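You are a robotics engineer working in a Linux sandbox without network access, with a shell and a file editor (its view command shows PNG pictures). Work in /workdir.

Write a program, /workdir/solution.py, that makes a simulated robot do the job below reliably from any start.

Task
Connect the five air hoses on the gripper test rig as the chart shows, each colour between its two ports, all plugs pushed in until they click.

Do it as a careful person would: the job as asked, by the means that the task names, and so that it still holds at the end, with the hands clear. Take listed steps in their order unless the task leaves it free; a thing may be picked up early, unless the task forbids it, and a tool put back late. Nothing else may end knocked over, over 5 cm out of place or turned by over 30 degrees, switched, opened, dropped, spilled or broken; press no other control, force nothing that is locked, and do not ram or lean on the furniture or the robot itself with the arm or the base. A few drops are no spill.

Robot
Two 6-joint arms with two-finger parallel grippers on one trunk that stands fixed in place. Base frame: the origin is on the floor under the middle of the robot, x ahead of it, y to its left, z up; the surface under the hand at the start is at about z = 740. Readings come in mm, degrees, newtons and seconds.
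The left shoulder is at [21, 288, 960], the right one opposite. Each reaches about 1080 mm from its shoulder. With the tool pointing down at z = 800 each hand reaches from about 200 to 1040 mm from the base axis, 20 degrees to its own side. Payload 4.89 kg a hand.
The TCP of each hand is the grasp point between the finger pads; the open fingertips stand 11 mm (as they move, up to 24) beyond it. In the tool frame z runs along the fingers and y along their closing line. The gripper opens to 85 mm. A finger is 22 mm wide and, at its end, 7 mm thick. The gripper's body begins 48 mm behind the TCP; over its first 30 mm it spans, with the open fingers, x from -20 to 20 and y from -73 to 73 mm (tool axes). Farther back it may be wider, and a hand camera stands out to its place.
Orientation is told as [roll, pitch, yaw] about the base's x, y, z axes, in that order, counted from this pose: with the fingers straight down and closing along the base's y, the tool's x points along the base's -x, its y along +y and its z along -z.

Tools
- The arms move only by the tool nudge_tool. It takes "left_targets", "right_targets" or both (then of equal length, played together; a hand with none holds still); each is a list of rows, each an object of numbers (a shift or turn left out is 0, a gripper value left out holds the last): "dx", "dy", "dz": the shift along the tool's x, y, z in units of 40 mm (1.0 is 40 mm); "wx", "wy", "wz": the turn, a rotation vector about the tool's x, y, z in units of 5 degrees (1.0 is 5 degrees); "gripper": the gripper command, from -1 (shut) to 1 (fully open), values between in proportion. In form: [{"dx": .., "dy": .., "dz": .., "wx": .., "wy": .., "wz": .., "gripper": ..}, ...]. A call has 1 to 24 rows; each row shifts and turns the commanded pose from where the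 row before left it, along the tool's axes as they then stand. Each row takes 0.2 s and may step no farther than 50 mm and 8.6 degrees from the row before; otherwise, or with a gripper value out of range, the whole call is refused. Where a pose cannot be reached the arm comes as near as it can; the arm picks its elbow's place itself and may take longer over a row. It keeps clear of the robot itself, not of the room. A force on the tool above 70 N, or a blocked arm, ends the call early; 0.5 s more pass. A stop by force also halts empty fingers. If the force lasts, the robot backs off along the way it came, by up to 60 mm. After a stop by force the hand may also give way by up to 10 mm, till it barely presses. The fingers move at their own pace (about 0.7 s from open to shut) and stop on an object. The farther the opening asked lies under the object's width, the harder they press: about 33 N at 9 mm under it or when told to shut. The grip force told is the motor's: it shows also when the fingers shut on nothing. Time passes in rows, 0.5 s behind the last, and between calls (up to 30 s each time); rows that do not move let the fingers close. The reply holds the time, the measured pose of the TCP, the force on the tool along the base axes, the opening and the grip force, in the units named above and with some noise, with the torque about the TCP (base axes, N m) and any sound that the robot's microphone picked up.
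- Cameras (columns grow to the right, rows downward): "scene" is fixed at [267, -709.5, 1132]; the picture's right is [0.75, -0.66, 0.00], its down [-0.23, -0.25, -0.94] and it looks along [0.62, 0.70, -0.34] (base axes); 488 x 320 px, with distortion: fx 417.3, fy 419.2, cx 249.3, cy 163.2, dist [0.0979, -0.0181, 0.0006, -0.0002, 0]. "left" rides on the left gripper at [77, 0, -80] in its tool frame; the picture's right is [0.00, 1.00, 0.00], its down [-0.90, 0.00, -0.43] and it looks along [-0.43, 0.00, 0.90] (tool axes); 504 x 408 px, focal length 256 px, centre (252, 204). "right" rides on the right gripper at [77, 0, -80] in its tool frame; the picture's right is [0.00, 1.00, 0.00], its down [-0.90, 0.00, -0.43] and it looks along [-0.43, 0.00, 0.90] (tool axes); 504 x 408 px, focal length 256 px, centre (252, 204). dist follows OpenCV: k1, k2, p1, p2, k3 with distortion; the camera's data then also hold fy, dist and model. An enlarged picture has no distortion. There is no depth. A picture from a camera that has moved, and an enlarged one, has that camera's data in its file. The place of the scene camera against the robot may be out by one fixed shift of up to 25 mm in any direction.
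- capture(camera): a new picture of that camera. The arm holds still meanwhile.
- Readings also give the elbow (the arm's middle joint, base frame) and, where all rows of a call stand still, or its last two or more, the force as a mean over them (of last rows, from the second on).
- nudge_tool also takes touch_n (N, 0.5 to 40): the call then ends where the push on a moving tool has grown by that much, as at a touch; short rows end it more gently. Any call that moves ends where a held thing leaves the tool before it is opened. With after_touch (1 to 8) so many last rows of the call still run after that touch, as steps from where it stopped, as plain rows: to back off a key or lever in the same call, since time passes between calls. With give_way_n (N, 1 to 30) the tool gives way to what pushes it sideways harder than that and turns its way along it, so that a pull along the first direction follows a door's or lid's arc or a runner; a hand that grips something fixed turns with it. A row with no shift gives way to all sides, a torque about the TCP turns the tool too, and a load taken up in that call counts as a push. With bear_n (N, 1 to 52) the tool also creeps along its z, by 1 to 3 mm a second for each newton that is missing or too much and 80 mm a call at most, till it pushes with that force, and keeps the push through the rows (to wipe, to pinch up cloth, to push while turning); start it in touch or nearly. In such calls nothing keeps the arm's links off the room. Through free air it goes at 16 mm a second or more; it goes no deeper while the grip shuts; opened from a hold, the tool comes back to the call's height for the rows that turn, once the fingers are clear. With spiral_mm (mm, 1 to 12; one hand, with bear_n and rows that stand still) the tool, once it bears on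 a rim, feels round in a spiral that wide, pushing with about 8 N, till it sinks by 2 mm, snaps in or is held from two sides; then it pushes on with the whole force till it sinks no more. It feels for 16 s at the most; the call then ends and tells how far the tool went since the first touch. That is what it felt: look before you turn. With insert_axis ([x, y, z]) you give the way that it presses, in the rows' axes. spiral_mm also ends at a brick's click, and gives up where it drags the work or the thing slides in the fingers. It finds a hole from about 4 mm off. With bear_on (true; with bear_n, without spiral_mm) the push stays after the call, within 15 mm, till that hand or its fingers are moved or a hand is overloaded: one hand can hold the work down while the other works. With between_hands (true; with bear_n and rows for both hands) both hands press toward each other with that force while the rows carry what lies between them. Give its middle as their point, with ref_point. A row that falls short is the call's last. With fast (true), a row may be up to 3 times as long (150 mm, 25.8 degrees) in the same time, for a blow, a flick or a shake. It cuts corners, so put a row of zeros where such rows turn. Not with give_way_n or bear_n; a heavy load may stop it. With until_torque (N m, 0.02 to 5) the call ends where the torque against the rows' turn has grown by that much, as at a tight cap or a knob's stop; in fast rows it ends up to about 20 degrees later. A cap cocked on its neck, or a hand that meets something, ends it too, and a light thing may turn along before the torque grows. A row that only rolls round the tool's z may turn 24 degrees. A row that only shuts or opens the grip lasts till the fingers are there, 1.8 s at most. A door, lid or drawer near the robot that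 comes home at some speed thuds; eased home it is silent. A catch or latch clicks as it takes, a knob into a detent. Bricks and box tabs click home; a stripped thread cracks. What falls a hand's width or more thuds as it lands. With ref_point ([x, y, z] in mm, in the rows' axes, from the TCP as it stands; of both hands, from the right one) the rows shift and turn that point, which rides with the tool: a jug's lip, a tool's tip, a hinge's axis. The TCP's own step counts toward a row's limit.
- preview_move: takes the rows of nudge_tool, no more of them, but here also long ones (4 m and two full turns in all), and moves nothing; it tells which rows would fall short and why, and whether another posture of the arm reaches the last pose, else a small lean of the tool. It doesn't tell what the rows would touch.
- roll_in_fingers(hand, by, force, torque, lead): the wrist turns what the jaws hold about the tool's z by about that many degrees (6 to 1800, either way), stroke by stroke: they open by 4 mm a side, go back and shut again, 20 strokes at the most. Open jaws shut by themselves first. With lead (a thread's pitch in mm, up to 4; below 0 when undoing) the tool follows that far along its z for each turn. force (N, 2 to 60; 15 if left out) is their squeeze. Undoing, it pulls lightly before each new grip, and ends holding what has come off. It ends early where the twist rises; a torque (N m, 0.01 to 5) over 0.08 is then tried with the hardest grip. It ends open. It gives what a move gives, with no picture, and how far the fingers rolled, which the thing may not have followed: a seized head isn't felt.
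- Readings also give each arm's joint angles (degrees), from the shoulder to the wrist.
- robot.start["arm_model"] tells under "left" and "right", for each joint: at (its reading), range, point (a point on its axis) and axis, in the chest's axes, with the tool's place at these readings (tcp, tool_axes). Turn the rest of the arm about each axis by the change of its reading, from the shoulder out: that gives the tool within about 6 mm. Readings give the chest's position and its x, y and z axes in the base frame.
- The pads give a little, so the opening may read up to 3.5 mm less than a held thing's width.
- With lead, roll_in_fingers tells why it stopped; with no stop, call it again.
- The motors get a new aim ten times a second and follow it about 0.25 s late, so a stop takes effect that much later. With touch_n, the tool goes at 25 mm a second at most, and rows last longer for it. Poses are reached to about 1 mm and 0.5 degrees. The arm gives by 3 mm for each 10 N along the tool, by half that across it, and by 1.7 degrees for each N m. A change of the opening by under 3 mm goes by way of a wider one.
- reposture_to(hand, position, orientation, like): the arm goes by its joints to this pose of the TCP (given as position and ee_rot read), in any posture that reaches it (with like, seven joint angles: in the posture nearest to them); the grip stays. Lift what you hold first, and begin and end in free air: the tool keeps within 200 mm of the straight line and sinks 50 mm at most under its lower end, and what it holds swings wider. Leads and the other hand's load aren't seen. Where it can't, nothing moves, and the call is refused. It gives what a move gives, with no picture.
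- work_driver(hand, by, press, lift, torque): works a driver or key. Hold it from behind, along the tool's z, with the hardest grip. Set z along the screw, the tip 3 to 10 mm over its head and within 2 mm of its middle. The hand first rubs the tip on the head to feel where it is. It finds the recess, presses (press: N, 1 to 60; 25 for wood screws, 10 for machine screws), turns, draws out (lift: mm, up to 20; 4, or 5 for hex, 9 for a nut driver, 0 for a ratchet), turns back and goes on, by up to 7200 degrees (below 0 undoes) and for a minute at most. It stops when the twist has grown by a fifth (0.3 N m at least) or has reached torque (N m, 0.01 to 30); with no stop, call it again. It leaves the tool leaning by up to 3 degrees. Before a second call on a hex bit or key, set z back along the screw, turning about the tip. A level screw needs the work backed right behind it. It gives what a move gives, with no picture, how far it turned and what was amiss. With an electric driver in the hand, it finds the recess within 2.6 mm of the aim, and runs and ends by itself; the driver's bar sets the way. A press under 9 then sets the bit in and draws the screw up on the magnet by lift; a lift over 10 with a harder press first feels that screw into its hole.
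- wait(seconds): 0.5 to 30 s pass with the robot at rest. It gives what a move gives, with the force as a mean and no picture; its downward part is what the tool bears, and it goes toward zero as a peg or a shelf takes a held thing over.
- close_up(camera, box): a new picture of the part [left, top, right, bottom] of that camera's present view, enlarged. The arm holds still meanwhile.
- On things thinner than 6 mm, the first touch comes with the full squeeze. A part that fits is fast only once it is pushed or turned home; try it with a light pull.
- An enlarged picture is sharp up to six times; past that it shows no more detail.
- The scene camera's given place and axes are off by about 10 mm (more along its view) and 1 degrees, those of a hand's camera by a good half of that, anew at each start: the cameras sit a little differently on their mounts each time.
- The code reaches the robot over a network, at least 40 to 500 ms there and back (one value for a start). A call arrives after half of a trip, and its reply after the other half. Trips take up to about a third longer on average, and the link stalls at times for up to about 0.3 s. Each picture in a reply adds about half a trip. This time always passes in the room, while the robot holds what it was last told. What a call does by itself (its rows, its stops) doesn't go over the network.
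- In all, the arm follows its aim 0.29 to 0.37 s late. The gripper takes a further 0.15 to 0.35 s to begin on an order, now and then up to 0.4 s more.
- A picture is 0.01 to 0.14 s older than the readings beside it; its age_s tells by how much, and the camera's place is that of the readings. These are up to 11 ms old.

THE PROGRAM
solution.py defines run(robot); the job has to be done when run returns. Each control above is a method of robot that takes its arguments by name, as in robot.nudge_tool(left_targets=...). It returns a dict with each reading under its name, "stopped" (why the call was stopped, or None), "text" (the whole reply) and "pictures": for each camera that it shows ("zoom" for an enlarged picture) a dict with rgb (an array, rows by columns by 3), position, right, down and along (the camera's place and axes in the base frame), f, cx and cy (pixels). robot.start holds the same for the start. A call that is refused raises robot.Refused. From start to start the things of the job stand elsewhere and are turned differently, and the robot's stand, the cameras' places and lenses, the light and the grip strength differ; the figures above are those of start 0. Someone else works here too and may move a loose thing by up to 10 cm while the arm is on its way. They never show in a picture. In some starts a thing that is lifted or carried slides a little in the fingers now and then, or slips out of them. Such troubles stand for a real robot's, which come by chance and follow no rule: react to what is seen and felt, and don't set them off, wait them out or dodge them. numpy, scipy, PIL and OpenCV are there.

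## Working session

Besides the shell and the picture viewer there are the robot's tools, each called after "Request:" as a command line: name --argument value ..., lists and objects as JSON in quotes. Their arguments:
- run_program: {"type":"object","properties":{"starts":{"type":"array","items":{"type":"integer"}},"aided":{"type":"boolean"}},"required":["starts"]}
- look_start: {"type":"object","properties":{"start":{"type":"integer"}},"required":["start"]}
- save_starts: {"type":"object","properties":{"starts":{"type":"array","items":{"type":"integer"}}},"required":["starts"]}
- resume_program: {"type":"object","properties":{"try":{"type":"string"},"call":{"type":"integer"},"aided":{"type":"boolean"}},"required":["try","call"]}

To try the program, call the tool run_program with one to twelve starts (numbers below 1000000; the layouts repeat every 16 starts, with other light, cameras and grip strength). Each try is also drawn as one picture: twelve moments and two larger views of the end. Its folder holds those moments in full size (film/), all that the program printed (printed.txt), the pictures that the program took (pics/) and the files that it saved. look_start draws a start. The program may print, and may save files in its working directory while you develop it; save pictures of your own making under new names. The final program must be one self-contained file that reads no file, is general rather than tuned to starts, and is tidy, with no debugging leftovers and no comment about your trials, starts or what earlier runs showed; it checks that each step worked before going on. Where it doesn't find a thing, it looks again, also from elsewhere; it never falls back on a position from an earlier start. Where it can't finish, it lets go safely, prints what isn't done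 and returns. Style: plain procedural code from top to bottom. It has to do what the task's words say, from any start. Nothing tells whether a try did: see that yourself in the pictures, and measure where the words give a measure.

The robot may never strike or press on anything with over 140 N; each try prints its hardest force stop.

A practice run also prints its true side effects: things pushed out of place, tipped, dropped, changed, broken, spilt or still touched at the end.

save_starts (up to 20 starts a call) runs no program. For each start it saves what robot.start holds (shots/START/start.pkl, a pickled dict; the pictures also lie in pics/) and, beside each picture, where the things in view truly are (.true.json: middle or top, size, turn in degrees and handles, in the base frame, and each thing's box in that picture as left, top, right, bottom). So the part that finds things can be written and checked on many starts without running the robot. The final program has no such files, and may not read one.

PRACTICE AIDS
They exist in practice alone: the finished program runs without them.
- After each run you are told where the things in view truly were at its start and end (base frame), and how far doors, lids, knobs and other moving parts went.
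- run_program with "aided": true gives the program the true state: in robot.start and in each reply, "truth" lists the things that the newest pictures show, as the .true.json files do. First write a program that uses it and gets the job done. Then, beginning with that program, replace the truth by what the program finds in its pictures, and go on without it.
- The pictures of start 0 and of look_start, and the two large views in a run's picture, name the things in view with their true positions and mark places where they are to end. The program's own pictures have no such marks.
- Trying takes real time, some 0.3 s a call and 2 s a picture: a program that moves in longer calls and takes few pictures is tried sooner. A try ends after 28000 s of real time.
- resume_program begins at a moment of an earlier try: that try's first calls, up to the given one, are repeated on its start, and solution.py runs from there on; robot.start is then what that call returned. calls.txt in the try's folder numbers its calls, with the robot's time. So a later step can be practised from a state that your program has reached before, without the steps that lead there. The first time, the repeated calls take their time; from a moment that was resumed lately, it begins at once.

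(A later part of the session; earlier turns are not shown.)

Request:
run_program --starts '[231,254,256,242,296,274,263,273,245,205,285,214]'

```text
start 231: the program ran to its end; ended at 14 s after 11 calls; force stops 0; side effects: none; picture: runs/023_start231/film.png
truly, at the start (base frame, mm): blue air hose middle [817.0, 197.0, 743.0]; blue hose plug middle [660.0, 185.0, 748.0], turned 106.0 degrees; blue hose plug middle [966.0, 244.0, 748.0], turned 157.0 degrees; red air hose middle [908.0, -349.0, 744.0]; red hose plug middle [752.0, -368.0, 748.0], turned 11.0 degrees; red hose plug middle [1066.0, -347.0, 748.0], turned 98.0 degrees; black air hose middle [828.0, -335.0, 744.0]; black hose plug middle [670.0, -336.0, 748.0], turned 74.0 degrees; black hose plug middle [985.0, -320.0, 748.0], turned 10.0 degrees; green air hose middle [895.0, 169.0, 743.0]; green hose plug middle [738.0, 145.0, 748.0], turned 146.0 degrees; green hose plug middle [1051.0, 193.0, 748.0], turned 130.0 degrees; yellow air hose middle [777.0, -58.0, 743.0]; yellow hose plug middle [801.0, 98.0, 748.0], turned 5.0 degrees; yellow hose plug middle [753.0, -215.0, 748.0], turned 32.0 degrees; vial case middle [732.0, -436.0, 749.0], turned -4.0 degrees
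truly, at the end (base frame, mm): blue air hose middle [817.0, 197.0, 743.0]; blue hose plug middle [660.0, 185.0, 748.0], turned 106.0 degrees; blue hose plug middle [966.0, 244.0, 748.0], turned 157.0 degrees; red air hose middle [908.0, -349.0, 744.0]; red hose plug middle [752.0, -368.0, 748.0], turned 11.0 degrees; red hose plug middle [1066.0, -347.0, 748.0], turned 98.0 degrees; black air hose middle [828.0, -335.0, 744.0]; black hose plug middle [670.0, -336.0, 748.0], turned 74.0 degrees; black hose plug middle [985.0, -320.0, 748.0], turned 10.0 degrees; green air hose middle [895.0, 169.0, 743.0]; green hose plug middle [738.0, 145.0, 748.0], turned 146.0 degrees; green hose plug middle [1051.0, 193.0, 748.0], turned 130.0 degrees; yellow air hose middle [777.0, -58.0, 743.0]; yellow hose plug middle [801.0, 98.0, 748.0], turned 5.0 degrees; yellow hose plug middle [753.0, -215.0, 748.0], turned 32.0 degrees; white mailer left front ear middle [690.0, -627.0, 741.0], turned to -0.0 degrees (shut 90.0, open 0.0)
truly, parts that move: white mailer left front ear turns from 90 (shut) to 0 (open) degrees: -0 at the start, -0 to -0 on the way, -0 at the end
Not done: the yellow hose is not in VALVE 5.
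Not done: the yellow hose is not in LIFT DOWN.
Not done: the green hose is not in VALVE 4.
Not done: the green hose is not in LIFT UP.
Not done: the red hose is not in VALVE 2.
Not done: the red hose is not in GRIPPER SHUT.
Not done: the black hose is not in VALVE 3.
Not done: the black hose is not in SUPPLY OUT.
Not done: the blue hose is not in VALVE 1.
Not done: the blue hose is not in GRIPPER OPEN.

start 254: the program ran to its end; ended at 727 s after 328 calls; force stops 0; side effects: none; picture: runs/023_start254/film.png
truly, at the start (base frame, mm): blue air hose middle [825.0, 75.0, 743.0]; blue hose plug middle [669.0, 64.0, 748.0], turned 35.0 degrees; blue hose plug middle [983.0, 69.0, 748.0], turned 86.0 degrees; red air hose middle [898.0, -469.0, 743.0]; red hose plug middle [740.0, -459.0, 748.0], turned 125.0 degrees; red hose plug middle [1054.0, -492.0, 748.0], turned 107.0 degrees; black air hose middle [810.0, -435.0, 743.0]; black hose plug middle [652.0, -446.0, 748.0], turned 135.0 degrees; black hose plug middle [968.0, -426.0, 748.0], turned 114.0 degrees; green air hose middle [915.0, 95.0, 744.0]; green hose plug middle [771.0, 33.0, 748.0], turned 32.0 degrees; green hose plug middle [1070.0, 125.0, 748.0], turned 108.0 degrees; yellow air hose middle [682.0, -207.0, 743.0]; yellow hose plug middle [683.0, -48.0, 748.0], turned 13.0 degrees; yellow hose plug middle [680.0, -365.0, 748.0], turned 40.0 degrees; vial case middle [732.0, -536.0, 749.0], turned -4.0 degrees
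truly, at the end (base frame, mm): blue air hose middle [744.0, -31.0, 765.0]; blue hose plug middle [827.0, -67.0, 785.0], turned -86.0 degrees; blue hose plug middle [827.0, 19.0, 785.0], turned 91.0 degrees; red air hose middle [745.0, -66.0, 762.0]; red hose plug middle [827.0, -19.0, 785.0], turned -47.0 degrees; red hose plug middle [827.0, -101.0, 785.0], turned -108.0 degrees; black air hose middle [745.0, -197.0, 768.0]; black hose plug middle [827.0, -135.0, 785.0], turned -66.0 degrees; black hose plug middle [827.0, -255.0, 785.0], turned -53.0 degrees; green air hose middle [747.0, -243.0, 769.0]; green hose plug middle [827.0, -306.0, 785.0], turned -139.0 degrees; green hose plug middle [827.0, -169.0, 785.0], turned 106.0 degrees; yellow air hose middle [747.0, -279.0, 769.0]; yellow hose plug middle [827.0, -204.0, 785.0], turned -84.0 degrees; yellow hose plug middle [827.0, -344.0, 785.0], turned -74.0 degrees; vial case middle [732.0, -536.0, 749.0], turned -4.0 degrees
truly, parts that move: white mailer left front ear turns from 90 (shut) to 0 (open) degrees: -0 at the start, -0 to -0 on the way, -0 at the end; white mailer left inner wall turns from 90 (shut) to 0 (open) degrees: 0 at the start, 0 to 0 on the way, 0 at the end

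start 256: the program ran to its end; ended at 667 s after 322 calls; force stops 0; side effects: none; picture: runs/023_start256/film.png
truly, at the start (base frame, mm): blue air hose middle [887.0, 130.0, 743.0]; blue hose plug middle [729.0, 127.0, 748.0], turned 133.0 degrees; blue hose plug middle [1046.0, 132.0, 748.0], turned 109.0 degrees; red air hose middle [857.0, -404.0, 743.0]; red hose plug middle [699.0, -394.0, 748.0], turned 107.0 degrees; red hose plug middle [1015.0, -414.0, 748.0], turned 111.0 degrees; black air hose middle [866.0, -335.0, 743.0]; black hose plug middle [708.0, -340.0, 748.0], turned 117.0 degrees; black hose plug middle [1025.0, -330.0, 748.0], turned 109.0 degrees; green air hose middle [839.0, 191.0, 743.0]; green hose plug middle [680.0, 192.0, 748.0], turned 115.0 degrees; green hose plug middle [997.0, 190.0, 748.0], turned 107.0 degrees; yellow air hose middle [692.0, -52.0, 743.0]; yellow hose plug middle [673.0, 106.0, 748.0], turned 21.0 degrees; yellow hose plug middle [711.0, -209.0, 748.0], turned 48.0 degrees
truly, at the end (base frame, mm): blue air hose middle [744.0, 18.0, 766.0]; blue hose plug middle [827.0, -17.0, 785.0], turned 72.0 degrees; blue hose plug middle [828.0, 69.0, 785.0], turned 90.0 degrees; red air hose middle [745.0, -16.0, 763.0]; red hose plug middle [827.0, 31.0, 785.0], turned -133.0 degrees; red hose plug middle [827.0, -51.0, 785.0], turned -113.0 degrees; black air hose middle [746.0, -148.0, 767.0]; black hose plug middle [827.0, -85.0, 785.0], turned 102.0 degrees; black hose plug middle [827.0, -205.0, 785.0], turned 3.0 degrees; green air hose middle [748.0, -194.0, 768.0]; green hose plug middle [827.0, -256.0, 785.0], turned -87.0 degrees; green hose plug middle [827.0, -119.0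, 785.0], turned 22.0 degrees; yellow air hose middle [748.0, -229.0, 767.0]; yellow hose plug middle [827.0, -154.0, 785.0], turned -74.0 degrees; yellow hose plug middle [827.0, -294.0, 785.0], turned -107.0 degrees; vial case middle [732.0, -486.0, 749.0], turned -4.0 degrees
truly, parts that move: white mailer left front ear turns from 90 (shut) to 0 (open) degrees: -0 at the start, -0 to -0 on the way, -0 at the end

start 242: the program ran to its end; ended at 742 s after 309 calls; force stops 0; side effects: none; picture: runs/023_start242/film.png
truly, at the start (base frame, mm): blue air hose middle [825.0, 132.0, 743.0]; blue hose plug middle [667.0, 136.0, 748.0], turned 130.0 degrees; blue hose plug middle [984.0, 127.0, 748.0], turned 107.0 degrees; red air hose middle [854.0, -440.0, 743.0]; red hose plug middle [697.0, -419.0, 748.0], turned 138.0 degrees; red hose plug middle [1009.0, -472.0, 748.0], turned 122.0 degrees; black air hose middle [862.0, -346.0, 743.0]; black hose plug middle [703.0, -349.0, 748.0], turned 117.0 degrees; black hose plug middle [1020.0, -342.0, 748.0], turned 109.0 degrees; green air hose middle [827.0, 175.0, 743.0]; green hose plug middle [669.0, 187.0, 748.0], turned 111.0 degrees; green hose plug middle [985.0, 164.0, 748.0], turned 103.0 degrees; yellow air hose middle [715.0, -125.0, 743.0]; yellow hose plug middle [725.0, 34.0, 748.0], turned 10.0 degrees; yellow hose plug middle [704.0, -283.0, 748.0], turned 37.0 degrees
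truly, at the end (base frame, mm): blue air hose middle [744.0, 20.0, 765.0]; blue hose plug middle [827.0, -17.0, 785.0], turned -75.0 degrees; blue hose plug middle [827.0, 69.0, 785.0], turned 80.0 degrees; red air hose middle [745.0, -16.0, 763.0]; red hose plug middle [828.0, 31.0, 785.0], turned -77.0 degrees; red hose plug middle [827.0, -51.0, 785.0], turned -82.0 degrees; black air hose middle [745.0, -148.0, 768.0]; black hose plug middle [827.0, -85.0, 785.0], turned -96.0 degrees; black hose plug middle [827.0, -205.0, 785.0], turned -82.0 degrees; green air hose middle [748.0, -194.0, 768.0]; green hose plug middle [827.0, -256.0, 785.0], turned 88.0 degrees; green hose plug middle [827.0, -119.0, 785.0], turned 79.0 degrees; yellow air hose middle [748.0, -228.0, 767.0]; yellow hose plug middle [827.0, -153.0, 785.0], turned -85.0 degrees; yellow hose plug middle [827.0, -294.0, 785.0], turned -134.0 degrees; vial case middle [732.0, -486.0, 749.0], turned -4.0 degrees
truly, parts that move: white mailer left front ear turns from 90 (shut) to 0 (open) degrees: -0 at the start, -0 to -0 on the way, -0 at the end

start 296: the program ran to its end; ended at 766 s after 316 calls; force stops 0; side effects: none; picture: runs/023_start296/film.png
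truly, at the start (base frame, mm): blue air hose middle [854.0, 137.0, 743.0]; blue hose plug middle [696.0, 134.0, 748.0], turned 133.0 degrees; blue hose plug middle [1013.0, 139.0, 748.0], turned 109.0 degrees; red air hose middle [875.0, -459.0, 743.0]; red hose plug middle [720.0, -424.0, 748.0], turned 94.0 degrees; red hose plug middle [1028.0, -498.0, 748.0], turned 92.0 degrees; black air hose middle [818.0, -351.0, 743.0]; black hose plug middle [660.0, -331.0, 748.0], turned 108.0 degrees; black hose plug middle [975.0, -371.0, 748.0], turned 100.0 degrees; green air hose middle [817.0, 192.0, 743.0]; green hose plug middle [658.0, 200.0, 748.0], turned 113.0 degrees; green hose plug middle [975.0, 185.0, 748.0], turned 104.0 degrees; yellow air hose middle [762.0, -140.0, 743.0]; yellow hose plug middle [739.0, 17.0, 748.0], turned 22.0 degrees; yellow hose plug middle [784.0, -297.0, 748.0], turned 49.0 degrees
truly, at the end (base frame, mm): blue air hose middle [744.0, 18.0, 766.0]; blue hose plug middle [827.0, -17.0, 785.0], turned -44.0 degrees; blue hose plug middle [828.0, 69.0, 785.0], turned 90.0 degrees; red air hose middle [745.0, -17.0, 763.0]; red hose plug middle [827.0, 31.0, 785.0], turned -97.0 degrees; red hose plug middle [827.0, -51.0, 785.0], turned -102.0 degrees; black air hose middle [746.0, -149.0, 765.0]; black hose plug middle [827.0, -85.0, 785.0], turned -74.0 degrees; black hose plug middle [827.0, -205.0, 785.0], turned -56.0 degrees; green air hose middle [749.0, -194.0, 765.0]; green hose plug middle [827.0, -256.0, 785.0], turned -139.0 degrees; green hose plug middle [827.0, -119.0, 785.0], turned 94.0 degrees; yellow air hose middle [751.0, -230.0, 763.0]; yellow hose plug middle [827.0, -294.0, 785.0], turned 159.0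 degrees; yellow hose plug middle [827.0, -153.0, 785.0], turned 98.0 degrees; vial case middle [732.0, -486.0, 749.0], turned -4.0 degrees
truly, parts that move: white mailer left front ear turns from 90 (shut) to 0 (open) degrees: -0 at the start, -0 to -0 on the way, -0 at the end

start 274: the program ran to its end; ended at 827 s after 352 calls; force stops 0; side effects: none; picture: runs/023_start274/film.png
truly, at the start (base frame, mm): blue air hose middle [825.0, 132.0, 743.0]; blue hose plug middle [667.0, 136.0, 748.0], turned 130.0 degrees; blue hose plug middle [983.0, 127.0, 748.0], turned 107.0 degrees; red air hose middle [854.0, -440.0, 743.0]; red hose plug middle [697.0, -418.0, 748.0], turned 138.0 degrees; red hose plug middle [1009.0, -471.0, 748.0], turned 122.0 degrees; black air hose middle [862.0, -345.0, 743.0]; black hose plug middle [703.0, -349.0, 748.0], turned 117.0 degrees; black hose plug middle [1020.0, -341.0, 748.0], turned 109.0 degrees; green air hose middle [827.0, 176.0, 743.0]; green hose plug middle [669.0, 187.0, 748.0], turned 111.0 degrees; green hose plug middle [985.0, 165.0, 748.0], turned 103.0 degrees; yellow air hose middle [715.0, -124.0, 743.0]; yellow hose plug middle [725.0, 34.0, 748.0], turned 10.0 degrees; yellow hose plug middle [704.0, -282.0, 748.0], turned 37.0 degrees; vial case middle [732.0, -485.0, 749.0], turned -4.0 degrees
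truly, at the end (base frame, mm): blue air hose middle [744.0, 20.0, 764.0]; blue hose plug middle [827.0, -17.0, 785.0], turned -76.0 degrees; blue hose plug middle [827.0, 69.0, 785.0], turned 136.0 degrees; red air hose middle [745.0, -16.0, 762.0]; red hose plug middle [827.0, 31.0, 785.0], turned 29.0 degrees; red hose plug middle [827.0, -51.0, 785.0], turned -94.0 degrees; black air hose middle [746.0, -147.0, 768.0]; black hose plug middle [827.0, -85.0, 785.0], turned 96.0 degrees; black hose plug middle [827.0, -205.0, 785.0], turned 111.0 degrees; green air hose middle [748.0, -193.0, 769.0]; green hose plug middle [827.0, -256.0, 785.0], turned -96.0 degrees; green hose plug middle [827.0, -119.0, 785.0], turned 95.0 degrees; yellow air hose middle [748.0, -228.0, 767.0]; yellow hose plug middle [827.0, -153.0, 785.0], turned -41.0 degrees; yellow hose plug middle [827.0, -294.0, 785.0], turned -119.0 degrees; vial case middle [732.0, -485.0, 749.0], turned -4.0 degrees
truly, parts that move: white mailer left front ear turns from 90 (shut) to 0 (open) degrees: -0 at the start, -0 to -0 on the way, -0 at the end

start 263: the program ran to its end; ended at 952 s after 425 calls; force stops 0; side effects: none; picture: runs/023_start263/film.png
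truly, at the start (base frame, mm): blue air hose middle [817.0, 197.0, 743.0]; blue hose plug middle [660.0, 185.0, 748.0], turned 106.0 degrees; blue hose plug middle [966.0, 244.0, 748.0], turned 157.0 degrees; red air hose middle [908.0, -349.0, 744.0]; red hose plug middle [752.0, -368.0, 748.0], turned 11.0 degrees; red hose plug middle [1066.0, -346.0, 748.0], turned 98.0 degrees; black air hose middle [828.0, -334.0, 744.0]; black hose plug middle [670.0, -336.0, 748.0], turned 75.0 degrees; black hose plug middle [985.0, -320.0, 748.0], turned 10.0 degrees; green air hose middle [895.0, 169.0, 743.0]; green hose plug middle [738.0, 145.0, 748.0], turned 146.0 degrees; green hose plug middle [1051.0, 194.0, 748.0], turned 130.0 degrees; yellow air hose middle [777.0, -58.0, 743.0]; yellow hose plug middle [801.0, 99.0, 748.0], turned 5.0 degrees; yellow hose plug middle [753.0, -215.0, 748.0], turned 32.0 degrees; vial case middle [732.0, -435.0, 749.0], turned -4.0 degrees
truly, at the end (base frame, mm): blue air hose middle [744.0, 70.0, 765.0]; blue hose plug middle [827.0, 33.0, 785.0], turned 88.0 degrees; blue hose plug middle [827.0, 119.0, 785.0], turned 91.0 degrees; red air hose middle [744.0, 36.0, 764.0]; red hose plug middle [827.0, 81.0, 785.0], turned 138.0 degrees; red hose plug middle [827.0, -1.0, 785.0], turned -96.0 degrees; black air hose middle [746.0, -99.0, 767.0]; black hose plug middle [827.0, -35.0, 785.0], turned 108.0 degrees; black hose plug middle [827.0, -155.0, 785.0], turned -88.0 degrees; green air hose middle [746.0, -132.0, 776.0]; green hose plug middle [827.0, -206.0, 785.0], turned -90.0 degrees; green hose plug middle [827.0, -69.0, 785.0], turned -90.0 degrees; yellow air hose middle [750.0, -180.0, 764.0]; yellow hose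 plug middle [827.0, -103.0, 785.0], turned -90.0 degrees; yellow hose plug middle [827.0, -244.0, 785.0], turned -93.0 degrees; vial case middle [731.0, -435.0, 749.0], turned -2.0 degrees
truly, parts that move: white mailer left front ear turns from 90 (shut) to 0 (open) degrees: -0 at the start, -0 to -0 on the way, -0 at the end

start 273: the program ran to its end; ended at 658 s after 315 calls; force stops 0; side effects: none; picture: runs/023_start273/film.png
truly, at the start (base frame, mm): blue air hose middle [806.0, 124.0, 743.0]; blue hose plug middle [648.0, 123.0, 748.0], turned 132.0 degrees; blue hose plug middle [965.0, 126.0, 748.0], turned 109.0 degrees; red air hose middle [892.0, -441.0, 743.0]; red hose plug middle [734.0, -430.0, 748.0], turned 107.0 degrees; red hose plug middle [1050.0, -452.0, 748.0], turned 111.0 degrees; black air hose middle [835.0, -336.0, 743.0]; black hose plug middle [677.0, -346.0, 748.0], turned 142.0 degrees; black hose plug middle [992.0, -314.0, 748.0], turned 162.0 degrees; green air hose middle [892.0, 178.0, 743.0]; green hose plug middle [733.0, 174.0, 748.0], turned 117.0 degrees; green hose plug middle [1050.0, 181.0, 748.0], turned 108.0 degrees; yellow air hose middle [761.0, -63.0, 743.0]; yellow hose plug middle [743.0, 95.0, 748.0], turned 20.0 degrees; yellow hose plug middle [778.0, -220.0, 748.0], turned 47.0 degrees; vial case middle [732.0, -486.0, 749.0], turned -4.0 degrees
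truly, at the end (base frame, mm): blue air hose middle [744.0, 18.0, 767.0]; blue hose plug middle [827.0, -17.0, 785.0], turned 116.0 degrees; blue hose plug middle [828.0, 69.0, 785.0], turned 90.0 degrees; red air hose middle [745.0, -16.0, 763.0]; red hose plug middle [827.0, 31.0, 785.0], turned 84.0 degrees; red hose plug middle [827.0, -52.0, 785.0], turned -89.0 degrees; black air hose middle [747.0, -144.0, 765.0]; black hose plug middle [827.0, -85.0, 785.0], turned 90.0 degrees; black hose plug middle [827.0, -205.0, 785.0], turned -130.0 degrees; green air hose middle [748.0, -194.0, 766.0]; green hose plug middle [827.0, -256.0, 785.0], turned 90.0 degrees; green hose plug middle [827.0, -120.0, 785.0], turned -97.0 degrees; yellow air hose middle [750.0, -230.0, 763.0]; yellow hose plug middle [827.0, -294.0, 785.0], turned 87.0 degrees; yellow hose plug middle [827.0, -153.0, 785.0], turned 90.0 degrees; vial case middle [732.0, -486.0, 749.0], turned -4.0 degrees
truly, parts that move: white mailer left front ear turns from 90 (shut) to 0 (open) degrees: -0 at the start, -0 to -0 on the way, -0 at the end

start 245: the program ran to its end; ended at 673 s after 335 calls; force stops 0; side effects: none; picture: runs/023_start245/film.png
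truly, at the start (base frame, mm): blue air hose middle [826.0, 179.0, 744.0]; blue hose plug middle [669.0, 155.0, 748.0], turned 120.0 degrees; blue hose plug middle [973.0, 229.0, 748.0], turned 29.0 degrees; red air hose middle [921.0, -387.0, 743.0]; red hose plug middle [769.0, -342.0, 748.0], turned 94.0 degrees; red hose plug middle [1073.0, -433.0, 748.0], turned 98.0 degrees; black air hose middle [835.0, -276.0, 743.0]; black hose plug middle [676.0, -277.0, 748.0], turned 129.0 degrees; black hose plug middle [993.0, -274.0, 748.0], turned 99.0 degrees; green air hose middle [917.0, 200.0, 743.0]; green hose plug middle [760.0, 217.0, 748.0], turned 130.0 degrees; green hose plug middle [1074.0, 185.0, 748.0], turned 153.0 degrees; yellow air hose middle [702.0, -118.0, 743.0]; yellow hose plug middle [655.0, 33.0, 748.0], turned -160.0 degrees; yellow hose plug middle [767.0, -260.0, 750.0], turned 55.0 degrees; vial case middle [732.0, -436.0, 749.0], turned -4.0 degrees
truly, at the end (base frame, mm): blue air hose middle [744.0, 68.0, 766.0]; blue hose plug middle [827.0, 119.0, 785.0], turned -90.0 degrees; blue hose plug middle [827.0, 33.0, 785.0], turned -12.0 degrees; red air hose middle [745.0, 35.0, 763.0]; red hose plug middle [827.0, 81.0, 785.0], turned 91.0 degrees; red hose plug middle [827.0, -2.0, 785.0], turned 128.0 degrees; black air hose middle [747.0, -97.0, 764.0]; black hose plug middle [827.0, -35.0, 785.0], turned 58.0 degrees; black hose plug middle [827.0, -155.0, 785.0], turned -55.0 degrees; green air hose middle [747.0, -144.0, 770.0]; green hose plug middle [827.0, -206.0, 785.0], turned 91.0 degrees; green hose plug middle [827.0, -69.0, 785.0], turned 89.0 degrees; yellow air hose middle [749.0, -179.0, 767.0]; yellow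 hose plug middle [827.0, -103.0, 785.0], turned -125.0 degrees; yellow hose plug middle [827.0, -244.0, 785.0], turned 94.0 degrees; vial case middle [732.0, -436.0, 749.0], turned -4.0 degrees
truly, parts that move: white mailer left front ear turns from 90 (shut) to 0 (open) degrees: -0 at the start, -0 to -0 on the way, -0 at the end; white mailer left inner wall turns from 90 (shut) to 0 (open) degrees: 0 at the start, 0 to 0 on the way, 0 at the end; white mailer front wall turns from 90 (shut) to 0 (open) degrees: 0 at the start, 0 to 0 on the way, 0 at the end

start 205: the program ran to its end; ended at 684 s after 328 calls; force stops 0; side effects: none; picture: runs/023_start205/film.png
truly, at the start (base frame, mm): blue air hose middle [931.0, 143.0, 743.0]; blue hose plug middle [780.0, 96.0, 748.0], turned -146.0 degrees; blue hose plug middle [1082.0, 191.0, 748.0], turned 172.0 degrees; red air hose middle [931.0, -384.0, 744.0]; red hose plug middle [773.0, -396.0, 748.0], turned 2.0 degrees; red hose plug middle [1089.0, -371.0, 748.0], turned -123.0 degrees; black air hose middle [815.0, -384.0, 743.0]; black hose plug middle [657.0, -383.0, 748.0], turned 93.0 degrees; black hose plug middle [972.0, -376.0, 748.0], turned 6.0 degrees; green air hose middle [852.0, 168.0, 743.0]; green hose plug middle [694.0, 161.0, 748.0], turned 125.0 degrees; green hose plug middle [1010.0, 177.0, 748.0], turned -178.0 degrees; yellow air hose middle [729.0, -125.0, 743.0]; yellow hose plug middle [771.0, 27.0, 748.0], turned -1.0 degrees; yellow hose plug middle [687.0, -278.0, 748.0], turned 25.0 degrees; vial case middle [732.0, -485.0, 749.0], turned -4.0 degrees
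truly, at the end (base frame, mm): blue air hose middle [744.0, 19.0, 765.0]; blue hose plug middle [827.0, -17.0, 785.0], turned -13.0 degrees; blue hose plug middle [827.0, 69.0, 785.0], turned 90.0 degrees; red air hose middle [744.0, -13.0, 765.0]; red hose plug middle [827.0, 31.0, 785.0], turned 88.0 degrees; red hose plug middle [827.0, -51.0, 785.0], turned -124.0 degrees; black air hose middle [747.0, -147.0, 764.0]; black hose plug middle [827.0, -85.0, 785.0], turned -26.0 degrees; black hose plug middle [827.0, -205.0, 785.0], turned 167.0 degrees; green air hose middle [749.0, -193.0, 765.0]; green hose plug middle [827.0, -256.0, 785.0], turned 140.0 degrees; green hose plug middle [827.0, -119.0, 785.0], turned 132.0 degrees; yellow air hose middle [751.0, -229.0, 763.0]; yellow hose plug middle [827.0, -153.0, 785.0], turned 62.0 degrees; yellow hose plug middle [827.0, -294.0, 785.0], turned -162.0 degrees; vial case middle [732.0, -485.0, 749.0], turned -4.0 degrees
truly, parts that move: white mailer left front ear turns from 90 (shut) to 0 (open) degrees: -0 at the start, -0 to -0 on the way, -0 at the end; white mailer left inner wall turns from 90 (shut) to 0 (open) degrees: 0 at the start, 0 to 0 on the way, 0 at the end

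start 285: the program ran to its end; ended at 773 s after 342 calls; force stops 0; side effects: none; picture: runs/023_start285/film.png
truly, at the start (base frame, mm): blue air hose middle [931.0, 143.0, 743.0]; blue hose plug middle [780.0, 96.0, 748.0], turned -146.0 degrees; blue hose plug middle [1082.0, 191.0, 748.0], turned 172.0 degrees; red air hose middle [931.0, -384.0, 744.0]; red hose plug middle [772.0, -397.0, 748.0], turned 2.0 degrees; red hose plug middle [1089.0, -371.0, 748.0], turned -123.0 degrees; black air hose middle [815.0, -384.0, 743.0]; black hose plug middle [656.0, -383.0, 748.0], turned 93.0 degrees; black hose plug middle [972.0, -376.0, 748.0], turned 6.0 degrees; green air hose middle [852.0, 168.0, 743.0]; green hose plug middle [694.0, 160.0, 748.0], turned 125.0 degrees; green hose plug middle [1010.0, 176.0, 748.0], turned -178.0 degrees; yellow air hose middle [729.0, -126.0, 743.0]; yellow hose plug middle [771.0, 27.0, 748.0], turned -1.0 degrees; yellow hose plug middle [687.0, -279.0, 748.0], turned 25.0 degrees; vial case middle [732.0, -486.0, 749.0], turned -4.0 degrees
truly, at the end (base frame, mm): blue air hose middle [744.0, 19.0, 765.0]; blue hose plug middle [827.0, -17.0, 785.0], turned 59.0 degrees; blue hose plug middle [827.0, 69.0, 785.0], turned 90.0 degrees; red air hose middle [744.0, -13.0, 765.0]; red hose plug middle [827.0, 31.0, 785.0], turned 89.0 degrees; red hose plug middle [827.0, -51.0, 785.0], turned -100.0 degrees; black air hose middle [747.0, -148.0, 764.0]; black hose plug middle [827.0, -85.0, 785.0], turned -86.0 degrees; black hose plug middle [827.0, -205.0, 785.0], turned -127.0 degrees; green air hose middle [749.0, -194.0, 765.0]; green hose plug middle [827.0, -256.0, 785.0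], turned -149.0 degrees; green hose plug middle [827.0, -120.0, 785.0], turned 94.0 degrees; yellow air hose middle [750.0, -230.0, 763.0]; yellow hose plug middle [827.0, -154.0, 785.0], turned -79.0 degrees; yellow hose plug middle [827.0, -294.0, 785.0], turned -78.0 degrees; vial case middle [732.0, -486.0, 749.0], turned -4.0 degrees
truly, parts that move: white mailer left front ear turns from 90 (shut) to 0 (open) degrees: -0 at the start, -0 to -0 on the way, -0 at the end

start 214: the program ran to its end; ended at 692 s after 337 calls; force stops 0; side effects: none; picture: runs/023_start214/film.png
truly, at the start (base frame, mm): blue air hose middle [858.0, 123.0, 743.0]; blue hose plug middle [701.0, 102.0, 748.0], turned 139.0 degrees; blue hose plug middle [1015.0, 142.0, 748.0], turned 116.0 degrees; red air hose middle [803.0, -434.0, 743.0]; red hose plug middle [645.0, -424.0, 748.0], turned 108.0 degrees; red hose plug middle [962.0, -443.0, 748.0], turned 112.0 degrees; black air hose middle [831.0, -360.0, 743.0]; black hose plug middle [674.0, -339.0, 748.0], turned 108.0 degrees; black hose plug middle [988.0, -380.0, 748.0], turned 100.0 degrees; green air hose middle [850.0, 188.0, 743.0]; green hose plug middle [691.0, 181.0, 748.0], turned 118.0 degrees; green hose plug middle [1008.0, 195.0, 748.0], turned 110.0 degrees; yellow air hose middle [740.0, -134.0, 743.0]; yellow hose plug middle [799.0, 13.0, 748.0], turned -8.0 degrees; yellow hose plug middle [680.0, -280.0, 748.0], turned 19.0 degrees; vial case middle [732.0, -486.0, 749.0], turned -4.0 degrees
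truly, at the end (base frame, mm): blue air hose middle [744.0, 18.0, 765.0]; blue hose plug middle [827.0, -17.0, 785.0], turned 49.0 degrees; blue hose plug middle [828.0, 69.0, 785.0], turned 90.0 degrees; red air hose middle [745.0, -17.0, 762.0]; red hose plug middle [827.0, 31.0, 785.0], turned 80.0 degrees; red hose plug middle [827.0, -52.0, 785.0], turned -155.0 degrees; black air hose middle [746.0, -149.0, 765.0]; black hose plug middle [827.0, -85.0, 785.0], turned -84.0 degrees; black hose plug middle [827.0, -205.0, 785.0], turned 67.0 degrees; green air hose middle [749.0, -194.0, 765.0]; green hose plug middle [827.0, -256.0, 785.0], turned -90.0 degrees; green hose plug middle [827.0, -119.0, 785.0], turned 23.0 degrees; yellow air hose middle [750.0, -230.0, 763.0]; yellow hose plug middle [827.0, -154.0, 785.0], turned -82.0 degrees; yellow hose plug middle [827.0, -294.0, 785.0], turned 126.0 degrees; vial case middle [732.0, -486.0, 749.0], turned -4.0 degrees
truly, parts that move: white mailer left front ear turns from 90 (shut) to 0 (open) degrees: -0 at the start, -0 to -0 on the way, -0 at the end
```

```bash
cd /workdir && ls && wc -l src/* && cat src/a_head.py src/b_move.py src/c_see.py
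```

```text
ba.py
ba2.py
base.py
cs.py
ed.py
ex.py
lib.py
m.py
mk.sh
mont.py
pics
runs
shots
solution.py
src
src_012
st.py
st2.py
start0
t1.py
t2.py
t3.py
t4.py
t5.py
t6.py
t7.py
t8.py
t9.py
tr.py
v
vw.py
   60 src/a_head.py
  174 src/b_move.py
  226 src/c_see.py
  204 src/d_plug.py
  259 src/e_plan.py
  223 src/f_act.py
   64 src/g_run.py
   78 src/x_exp.py
    4 src/x_f.py
   14 src/x_inj.py
   23 src/x_lay.py
   12 src/x_mv.py
   12 src/x_res.py
   50 src/z_debug.py
 1403 total
"""Connect the five air hoses of the gripper test rig as its chart shows.

Lengths are in mm, angles in degrees, forces in newtons. A tool pose is
[x, y, z, roll, pitch, yaw]. A plug pose has the same form: the middle of its
hexagon, with its own x along the stem. The rig's frame has its origin in valve
port 3, x into the ports, y to the left and z up.
"""
import itertools

import cv2
import numpy as np
from scipy.optimize import least_squares, minimize
from scipy.spatial import KDTree
from scipy.spatial.transform import Rotation

# The chart, and where the ports lie along the rig's face.
CHART = {
    "yellow": ("VALVE 5", "LIFT DOWN"),
    "green": ("VALVE 4", "LIFT UP"),
    "red": ("VALVE 2", "GRIPPER SHUT"),
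    "black": ("VALVE 3", "SUPPLY OUT"),
    "blue": ("VALVE 1", "GRIPPER OPEN"),
}
PORTS = {
    "GRIPPER OPEN": 154.0, "GRIPPER SHUT": 116.0,
    "VALVE 1": 68.0, "VALVE 2": 34.0, "VALVE 3": 0.0, "VALVE 4": -34.0, "VALVE 5": -68.0,
    "SUPPLY OUT": -120.0, "LIFT UP": -171.0, "LIFT DOWN": -209.0,
}
PORT_Y = np.array(list(PORTS.values()))
PORT_HEIGHT = 44.5
RING_RADIUS = 9.0
RIG_BOXES = (((-1, 80), (-236, 181), (-45, 33)), ((20, 80), (-240, 181), (33, 85)))
BENCH_Z = 740.0

# In front of the rig: where free plugs are laid, and where a held plug is looked at.
LANE_X, CHECK_X, CARRY_Z = -135.0, -135.0, 22.0

# A plug along its own x, and the hose between two plugs.
HEX_RADIUS, HEX_HALF, LYING_HEIGHT = 8.7, 14.0, 7.6
STEM_RADIUS, STEM_END, CONE_END = 2.75, 30.0, -21.0
HOSE_RADIUS, HOSE_LENGTH, HOSE_STEP = 2.0, 272.0, 6.0
SWING_TIME = 3.0

# Colours as log(red / green), log(blue / green), counted from the mat's own.
TINTS = {"yellow": (0.46, -1.09), "green": (-0.72, -0.50), "blue": (-0.28, 0.76), "red": (1.25, 0.01)}
GREY = np.array([0.13, 0.10])

# The robot.
SIDE = {"left": 1, "right": -1}
TOOL_DOWN = np.diag([-1.0, 1.0, -1.0])
WRIST_BACK, WRIST_ASIDE, WRIST_LINK, ARM_LENGTH, WRIST_TURN = 242.0, 134.0, 100.0, 817.0, 167.0
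LEAN, HOLD = -10.0, np.array([-2.5, 0.0, 19.9])
WIDE, READY, LOOSE, SHUT = 85.0, 28.0, 23.0, 5.5
CALL_ROWS = 24
PICTURE_SIZE, FOCAL_LENGTH = np.array([504, 408]), 256.0
SURVEY_BOX, HOVER_BOX, HOLD_BOX = (63, 10, 441, 316), (105, 76, 399, 314), (168, 180, 336, 316)

state = {}


# ---------------------------------------------------------------- geometry

def wrap(angle):
    return (angle + 180.0) % 360.0 - 180.0


def ramp(value, zero, one):
    return np.clip((value - zero) / (one - zero), 0.0, 1.0)


def turn(roll, pitch, yaw):
    return Rotation.from_euler("xyz", [roll, pitch, yaw], degrees=True).as_matrix()


def heading(yaw):
    return np.array([np.cos(np.radians(yaw)), np.sin(np.radians(yaw)), 0.0])


def tool_axes(pose):
    return turn(*pose[3:]) @ TOOL_DOWN


def from_tool(pose, points):
    return pose[:3] + np.asarray(points, float) @ tool_axes(pose).T


def shifted(pose, shift):
    return np.r_[pose[:3] + shift, pose[3:]]


def corners(xs, ys, zs):
    return np.array([[x, y, z] for x in xs for y in ys for z in zs], float)


def from_rig(hand, points):
    rig = state["rig"][hand]
    return rig[:3] + np.asarray(points, float) @ turn(0, 0, rig[3]).T


def to_rig(hand, points):
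    rig = state["rig"][hand]
    return (np.asarray(points, float) - rig[:3]) @ turn(0, 0, rig[3])


def rig_pose(hand, point, roll=0.0, pitch=0.0, yaw=0.0):
    return np.r_[from_rig(hand, point), roll, pitch, yaw + state["rig"][hand][3]]


def pose_in_rig(hand, pose):
    return np.r_[to_rig(hand, pose[:3]), pose[3:5], wrap(pose[5] - state["rig"][hand][3])]


def bench_z(hand):
    return state["rig"][hand][2] - PORT_HEIGHT


def finger_length(opening):
    """How far the fingertips stand beyond the TCP."""
    return 24.0 - 13.0 * ((opening - 12.0) / 73.0) ** 2


def arm_layout(hand, pose):
    """The bearing of the arm's plane and the reach that is to spare at a pose."""
    along = tool_axes(pose)[:, 2]
    wrist = pose[:3] - WRIST_BACK * along - state["shoulder"][hand]
    aside = np.arcsin(min(1.0, WRIST_ASIDE / np.hypot(wrist[0], wrist[1])))
    bearing = np.degrees(np.arctan2(wrist[1], wrist[0]) + SIDE[hand] * aside)
    link = np.cross(along, heading(bearing + 90))
    joint = wrist - WRIST_LINK * link / np.linalg.norm(link)
    return bearing, ARM_LENGTH - np.hypot(joint @ heading(bearing), joint[2])


def spare_reach(hand, pose):
    return arm_layout(hand, pose)[1]


def unwound(hand, pose, limit=WRIST_TURN):
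    """The pose with its yaw told, and kept, within the wrist's travel."""
    bearing = arm_layout(hand, pose)[0]
    return np.r_[pose[:5], bearing + np.clip(wrap(pose[5] - bearing), -limit, limit)]


def within_reach(hand, pose):
    """The pose, drawn level toward the shoulder until the arm reaches it."""
    inward = (state["shoulder"][hand] - pose[:3]) * [1, 1, 0]
    for _ in range(80):
        if spare_reach(hand, pose) > 15:
            break
        pose = shifted(pose, 5 * inward / np.linalg.norm(inward))
    return pose


# ---------------------------------------------------------------- moving

def tool_pose(hand):
    return np.r_[state["readings"][hand + "_position"], state["readings"][hand + "_ee_rot"]]


def opening(hand):
    return state["readings"][hand + "_opening"]


def force(hand):
    return np.array(state["readings"][hand + "_wrist_force"])


def play(robot, hand, rows, **options):
    """Run rows of any number; gives the last reply."""
    for first in range(0, len(rows), CALL_ROWS):
        reply = robot.nudge_tool(**{hand + "_targets": rows[first:first + CALL_ROWS]}, **options)
        state["readings"] = reply
        state["clicked"] |= "snap" in str(reply.get("heard"))
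        if reply["stopped"]:
            break
    return reply


def row_between(start, end):
    axes = tool_axes(start)
    shift = axes.T @ (end[:3] - start[:3]) / 40.0
    twist = Rotation.from_matrix(axes.T @ tool_axes(end)).as_rotvec(degrees=True) / 5.0
    return dict(zip(("dx", "dy", "dz", "wx", "wy", "wz"), np.round(np.r_[shift, twist], 6).tolist()))


def move(robot, hand, goal, grip=None, step=45.0, eased=False, **options):
    """Go straight to a pose, by at most `step` a row; tells whether nothing stopped the arm.

    An eased move starts and stops softly, also where it has to be split into several calls.
    """
    start = unwound(hand, tool_pose(hand), 180.0)
    way = unwound(hand, goal) - start
    length = max(np.linalg.norm(way[:3]) / step, np.abs(way[3:]).sum() / 8.0, 1.0)
    count = int(np.ceil(length * (1.5 if eased else 1.0)))
    shares = np.linspace(0, 1, count + 1)
    if eased:
        calls = int(np.ceil(count / CALL_ROWS))
        part, whole = np.modf(np.linspace(0, calls, calls * min(count, CALL_ROWS) + 1))
        shares = (whole + part ** 2 * (3 - 2 * part)) / calls
    rows = [row_between(start + a * way, start + b * way) for a, b in zip(shares, shares[1:])]
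    if grip is not None:
        rows[0]["gripper"] = grip / 42.5 - 1
    return not play(robot, hand, rows, **options)["stopped"]


def slide(robot, hand, shift, step=45.0, **options):
    """Shift the tool without turning it; gives the reply."""
    count = max(1, int(np.ceil(np.linalg.norm(shift) / step)))
    pose = tool_pose(hand)
    return play(robot, hand, [row_between(pose, shifted(pose, np.divide(shift, count)))] * count, **options)


def settle(robot, hand, position, tolerance):
    """Take out what a long move has left of the way to a position."""
    for _ in range(4):
        miss = position - tool_pose(hand)[:3]
        if np.abs(miss).max() < tolerance:
            break
        slide(robot, hand, miss - np.clip(0.4 * miss, -0.5, 0.5))


def set_grip(robot, hand, width):
    play(robot, hand, [{"gripper": width / 42.5 - 1}, {"dx": 0.0}, {"dx": 0.0}])


def park(robot, hand):
    goal = np.r_[state["shoulder"][hand] + [440, 80 * SIDE[hand] - 60, 110], 0, 0, 0]
    if np.linalg.norm(goal[:3] - tool_pose(hand)[:3]) > 20:
        move(robot, hand, goal)


def other(hand):
    return "left" if hand == "right" else "right"


# ---------------------------------------------------------------- pictures

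def place_camera(view, mount):
    """Set a view's camera pose from the told one and the error of the camera's mount."""
    view["place"] = view["told place"] + view["told axes"] @ mount[:3]
    view["axes"] = view["told axes"] @ Rotation.from_rotvec(mount[3:], degrees=True).as_matrix()


def project(view, points):
    local = (points - view["place"]) @ view["axes"]
    return local[..., :2] / np.maximum(local[..., 2:], 5.0) * view["f"] + view["centre"]


def cast(view, pixels, point, normal=(0.0, 0.0, 1.0)):
    """Where the rays through pixels meet a plane."""
    flat = (np.asarray(pixels, float) - view["centre"]) / view["f"]
    rays = flat @ view["axes"][:, :2].T + view["axes"][:, 2]
    return view["place"] + rays * ((point - view["place"]) @ normal / (rays @ normal))[..., None]


def sample(view, layer, points):
    """A layer's values at points of the room; NaN where they are out of sight."""
    u, v = np.moveaxis(np.round(project(view, points)).astype(int), -1, 0)
    rows, columns = layer.shape
    inside = (u >= 0) & (u < columns) & (v >= 0) & (v < rows)
    u, v = u.clip(0, columns - 1), v.clip(0, rows - 1)
    return np.where(inside & (view["clear"][v, u] > 0), layer[v, u], np.nan)


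def grown(mask, pixels):
    return cv2.dilate(np.uint8(mask), cv2.getStructuringElement(cv2.MORPH_ELLIPSE, (2 * pixels + 1,) * 2)) > 0


def fill_hull(canvas, pixels, value):
    hull = cv2.convexHull(np.round(pixels * 16).astype(np.int32))
    cv2.fillConvexPoly(canvas, hull, value, cv2.LINE_8, 4)


def mask_fingers(view, pose, width):
    """Mark the part of the picture that the hand's own fingers leave clear."""
    view["clear"] = np.ones(view["rgb"].shape[:2], np.float32)
    half, tip = width / 2, finger_length(width)
    pad = corners((-11.5, 11.5), (half - 0.5, half + 8), (tip - 38, tip + 0.5))
    back = np.r_[corners((-9, 9), (half + 7, half + 16), (tip - 4,)),
                 corners((-20, 20), (half, half + 30), (tip - 36, -50))]
    for part in (pad, back, pad * [1, -1, 1], back * [1, -1, 1]):
        fill_hull(view["clear"], project(view, from_tool(pose, part)), 0)


def sort_colours(view, hand):
    """Add layers that tell how much each pixel is of a hose's colour, of metal or of the mat."""
    logs = np.log(cv2.GaussianBlur(view["rgb"].astype(np.float32), (0, 0), 0.8) + 10)
    tint = logs[..., [0, 2]] - logs[..., 1:2]
    if hand not in state["mat"]:
        ahead = corners(range(620, 900, 10), range(-350, 200, 10), (BENCH_Z,))
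        state["mat"][hand] = np.array([np.nanmedian(sample(view, tint[..., i], ahead)) for i in (0, 1)])
    distance = np.linalg.norm(tint - state["mat"][hand], axis=2) + 1 - view["clear"]
    on_mat = distance <= max(0.05, np.percentile(distance, 5))
    tint = tint - np.median(tint[on_mat], axis=0)
    light = logs[..., 1] - np.median(logs[..., 1][on_mat])
    for colour, full in TINTS.items():
        share = tint @ np.float32(full) / np.dot(full, full)
        off_hue = wrap(np.degrees(np.arctan2(tint[..., 1], tint[..., 0]) - np.arctan2(full[1], full[0])))
        view[colour] = np.float32(ramp(share, 0.25, 0.55) * ramp(np.abs(off_hue), 25, 16))
    smooth = cv2.GaussianBlur(tint, (0, 0), 1.0)
    greyness = smooth @ GREY / (GREY @ GREY)
    plain = ramp(np.linalg.norm(smooth - GREY, axis=2), 0.35, 0.2)
    view["black"] = np.float32(ramp(-light, 0.1, 0.35) * plain * ramp(greyness + 1.5 * ramp(-light, 0.55, 1.1), 0.5, 0.9))
    view["metal"] = np.float32(ramp(greyness, 0.25, 0.6) * plain * ramp(-light, 0.9, 0.5))
    view["mat"] = np.float32(np.linalg.norm(smooth, axis=2) < 0.075) * (light > -0.8)
    groove = cv2.morphologyEx(light, cv2.MORPH_BLACKHAT, np.ones((11, 11)))
    tinted = cv2.dilate(np.max([view[colour] for colour in TINTS], axis=0), np.ones((3, 3)))
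    view["dark line"] = np.float32(np.maximum(view["black"], ramp(groove, 0.15, 0.45) * plain) * (1 - tinted))
    view["ring"] = tint[..., 1] - tint[..., 0]


def make_view(picture, hand, pose, width):
    view = {
        "hand": hand,
        "rgb": np.asarray(picture["rgb"]),
        "f": picture["f"],
        "centre": np.array([picture["cx"], picture["cy"]]) - 0.5,
        "told place": np.array(picture["position"], float),
        "told axes": np.column_stack([picture["right"], picture["down"], picture["along"]]),
    }
    place_camera(view, state["mount"][hand])
    mask_fingers(view, pose, width)
    sort_colours(view, hand)
    return view


def look(robot, hand, box=None):
    """Take a picture with a hand's camera, or an enlarged part of one."""
    if box is None:
        picture = robot.capture(camera=hand)["pictures"][hand]
    else:
        picture = robot.close_up(camera=hand, box=list(box))["pictures"]["zoom"]
    return make_view(picture, hand, tool_pose(hand), opening(hand))


def box_around(view, points):
    """The part of a hand camera's whole picture that holds points of the room."""
    pixels = (project(view, points) - view["centre"]) * FOCAL_LENGTH / view["f"] + PICTURE_SIZE / 2
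    unit = PICTURE_SIZE // 24
    half = unit * int(np.clip(np.max(np.ptp(pixels, axis=0) / (2 * unit)) + 1.5, 2, 12))
    middle = np.int32(np.clip((pixels.min(axis=0) + pixels.max(axis=0)) / 2, half, PICTURE_SIZE - half))
    return np.r_[middle - half, middle + half].tolist()


# ---------------------------------------------------------------- finding the rig

def find_rings(view):
    """Outlines, of 16 pixels each, of the blue ellipses that have a hole."""
    blue = cv2.resize(view["ring"], None, fx=4, fy=4, interpolation=cv2.INTER_CUBIC)
    outlines = cv2.findContours(np.uint8(blue > 0.5), cv2.RETR_EXTERNAL, cv2.CHAIN_APPROX_NONE)[0]
    rings = []
    for outline in outlines:
        if not 50 < len(outline) < 900:
            continue
        middle, size, angle = cv2.fitEllipse(outline)
        points = outline[:, 0].astype(float)
        radii = np.linalg.norm((points - middle) @ turn(0, 0, angle)[:2, :2] * 2 / size, axis=1)
        if not (radii.std() < 0.045 and abs(radii.mean() - 1) < 0.05):
            continue
        middle = points.mean(axis=0)
        band = np.int32(middle + 0.7 * (points - middle))
        if blue[int(middle[1]), int(middle[0])] < np.median(blue[band[:, 1], band[:, 0]]) + 0.25:
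            rings.append((points[np.arange(16) * len(points) // 16] + 0.5) / 4 - 0.5)
    return rings


def match_port_row(view, rings):
    """A first rig pose [x, y, z, yaw] from rings that lie as the ports do, or None."""
    if len(rings) < 7:
        return None
    level = BENCH_Z + PORT_HEIGHT
    spots = cast(view, [ring.mean(axis=0) for ring in rings], np.array([0, 0, level]))[:, :2]
    best, best_score = None, 0.0
    for a, b in zip(*np.triu_indices(len(PORT_Y), 4)):
        for first in spots:
            for second in spots:
                left = (first - second) / (PORT_Y[a] - PORT_Y[b])
                if left[1] < 0.6 or abs(np.linalg.norm(left) - 1) > 0.12:
                    continue
                row = first + np.outer(PORT_Y - PORT_Y[a], left)
                misses = np.linalg.norm(row[:, None] - spots, axis=2).min(axis=1)
                score = ramp(misses, 7, 0).sum()
                if (misses < 5).sum() >= 7 and score > best_score:
                    yaw = np.degrees(np.arctan2(-left[0], left[1]))
                    best, best_score = np.r_[first - PORT_Y[a] * left, level, yaw], score
    return best


def fit_rig(hand, views):
    """Fit the rig's pose and the camera's mount to the rings in views; gives rings used and their miss."""
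    rig = state["rig"][hand]
    matches = []
    for view in views:
        place_camera(view, state["mount"][hand])
        for ring in view["rings"]:
            spot = to_rig(hand, cast(view, ring.mean(axis=0), rig[:3], heading(rig[3])))
            port_y = PORT_Y[np.argmin(np.abs(PORT_Y - spot[1]))]
            if np.hypot(spot[1] - port_y, spot[2]) < 15:
                matches.append((view, ring, port_y))

    def misses(x):
        for view in views:
            place_camera(view, x[4:10])
        normal, left = heading(x[3]), heading(x[3] + 90)
        radii = [np.linalg.norm(cast(view, ring, x[:3], normal) - x[:3] - port_y * left, axis=1) - x[10]
                 for view, ring, port_y in matches]
        expected = np.r_[x[4:7] / 4.0, x[7:10] / 0.6, (x[2] - BENCH_Z - PORT_HEIGHT) / 15.0]
        return np.concatenate(radii + [0.5 * expected])

    fit = least_squares(misses, np.r_[rig, state["mount"][hand], RING_RADIUS], loss="soft_l1", f_scale=0.5)
    state["rig"][hand], state["mount"][hand] = fit.x[:4], fit.x[4:10]
    return len(matches), np.median(np.abs(fit.fun))


def find_rig(robot, hand):
    """Find the row of ports, then view it from several sides to measure it and the camera's mount."""
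    park(robot, other(hand))
    for x, y, z in ((660, -90, 940), (690, -190, 940), (690, 10, 940), (590, -90, 930), (740, -90, 950)):
        move(robot, hand, within_reach(hand, np.array([x, y, z, 0, -28, 0.0])), grip=WIDE)
        view = look(robot, hand)
        view["rings"] = find_rings(view)
        state["rig"][hand] = match_port_row(view, view["rings"])
        if state["rig"][hand] is not None:
            break
    else:
        return False
    views = [view]
    fit_rig(hand, views)
    middle = from_rig(hand, [0, 90 * SIDE[hand] - 25, 0])
    sides = ((0, -25, 0, 230), (0, -30, 35, 240), (25, -35, 0, 230), (-25, -35, 0, 230), (0, -30, -35, 240),
             (0, -15, 0, 260), (15, -20, 20, 280), (-15, -20, -20, 280))
    for roll, pitch, yaw, distance in sides:
        pose = rig_pose(hand, [0, 0, 0], roll, pitch, yaw)
        sight = np.array([77, 0, -80]) + distance * np.array([-0.40, 0, 0.92])
        pose[:3] = middle - tool_axes(pose) @ sight
        move(robot, hand, within_reach(hand, pose))
        state["readings"] = robot.wait(seconds=0.5)
        views.append(look(robot, hand))
        views[-1]["rings"] = find_rings(views[-1])
        count, miss = fit_rig(hand, views)
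        if len(views) > 5 and count >= 30 and miss < 0.5:
            break
    move(robot, hand, survey_pose(hand))
    return count >= 20 and miss < 0.8


def survey_pose(hand, shift=0):
    return within_reach(hand, rig_pose(hand, [-125, 190 * SIDE[hand] - 30 + shift, 275]))


def begin(robot):
    start = robot.start
    chest = np.array(start["chest position"], float)
    state.update(
        readings=start,
        shoulder={hand: chest + start["arm_model"][hand]["point"][0] for hand in SIDE},
        mount={hand: np.zeros(6) for hand in SIDE},
        rig={}, mat={}, seated={}, failed=[], repushed=[], clicked=False, held_width=0.0,
    )
```

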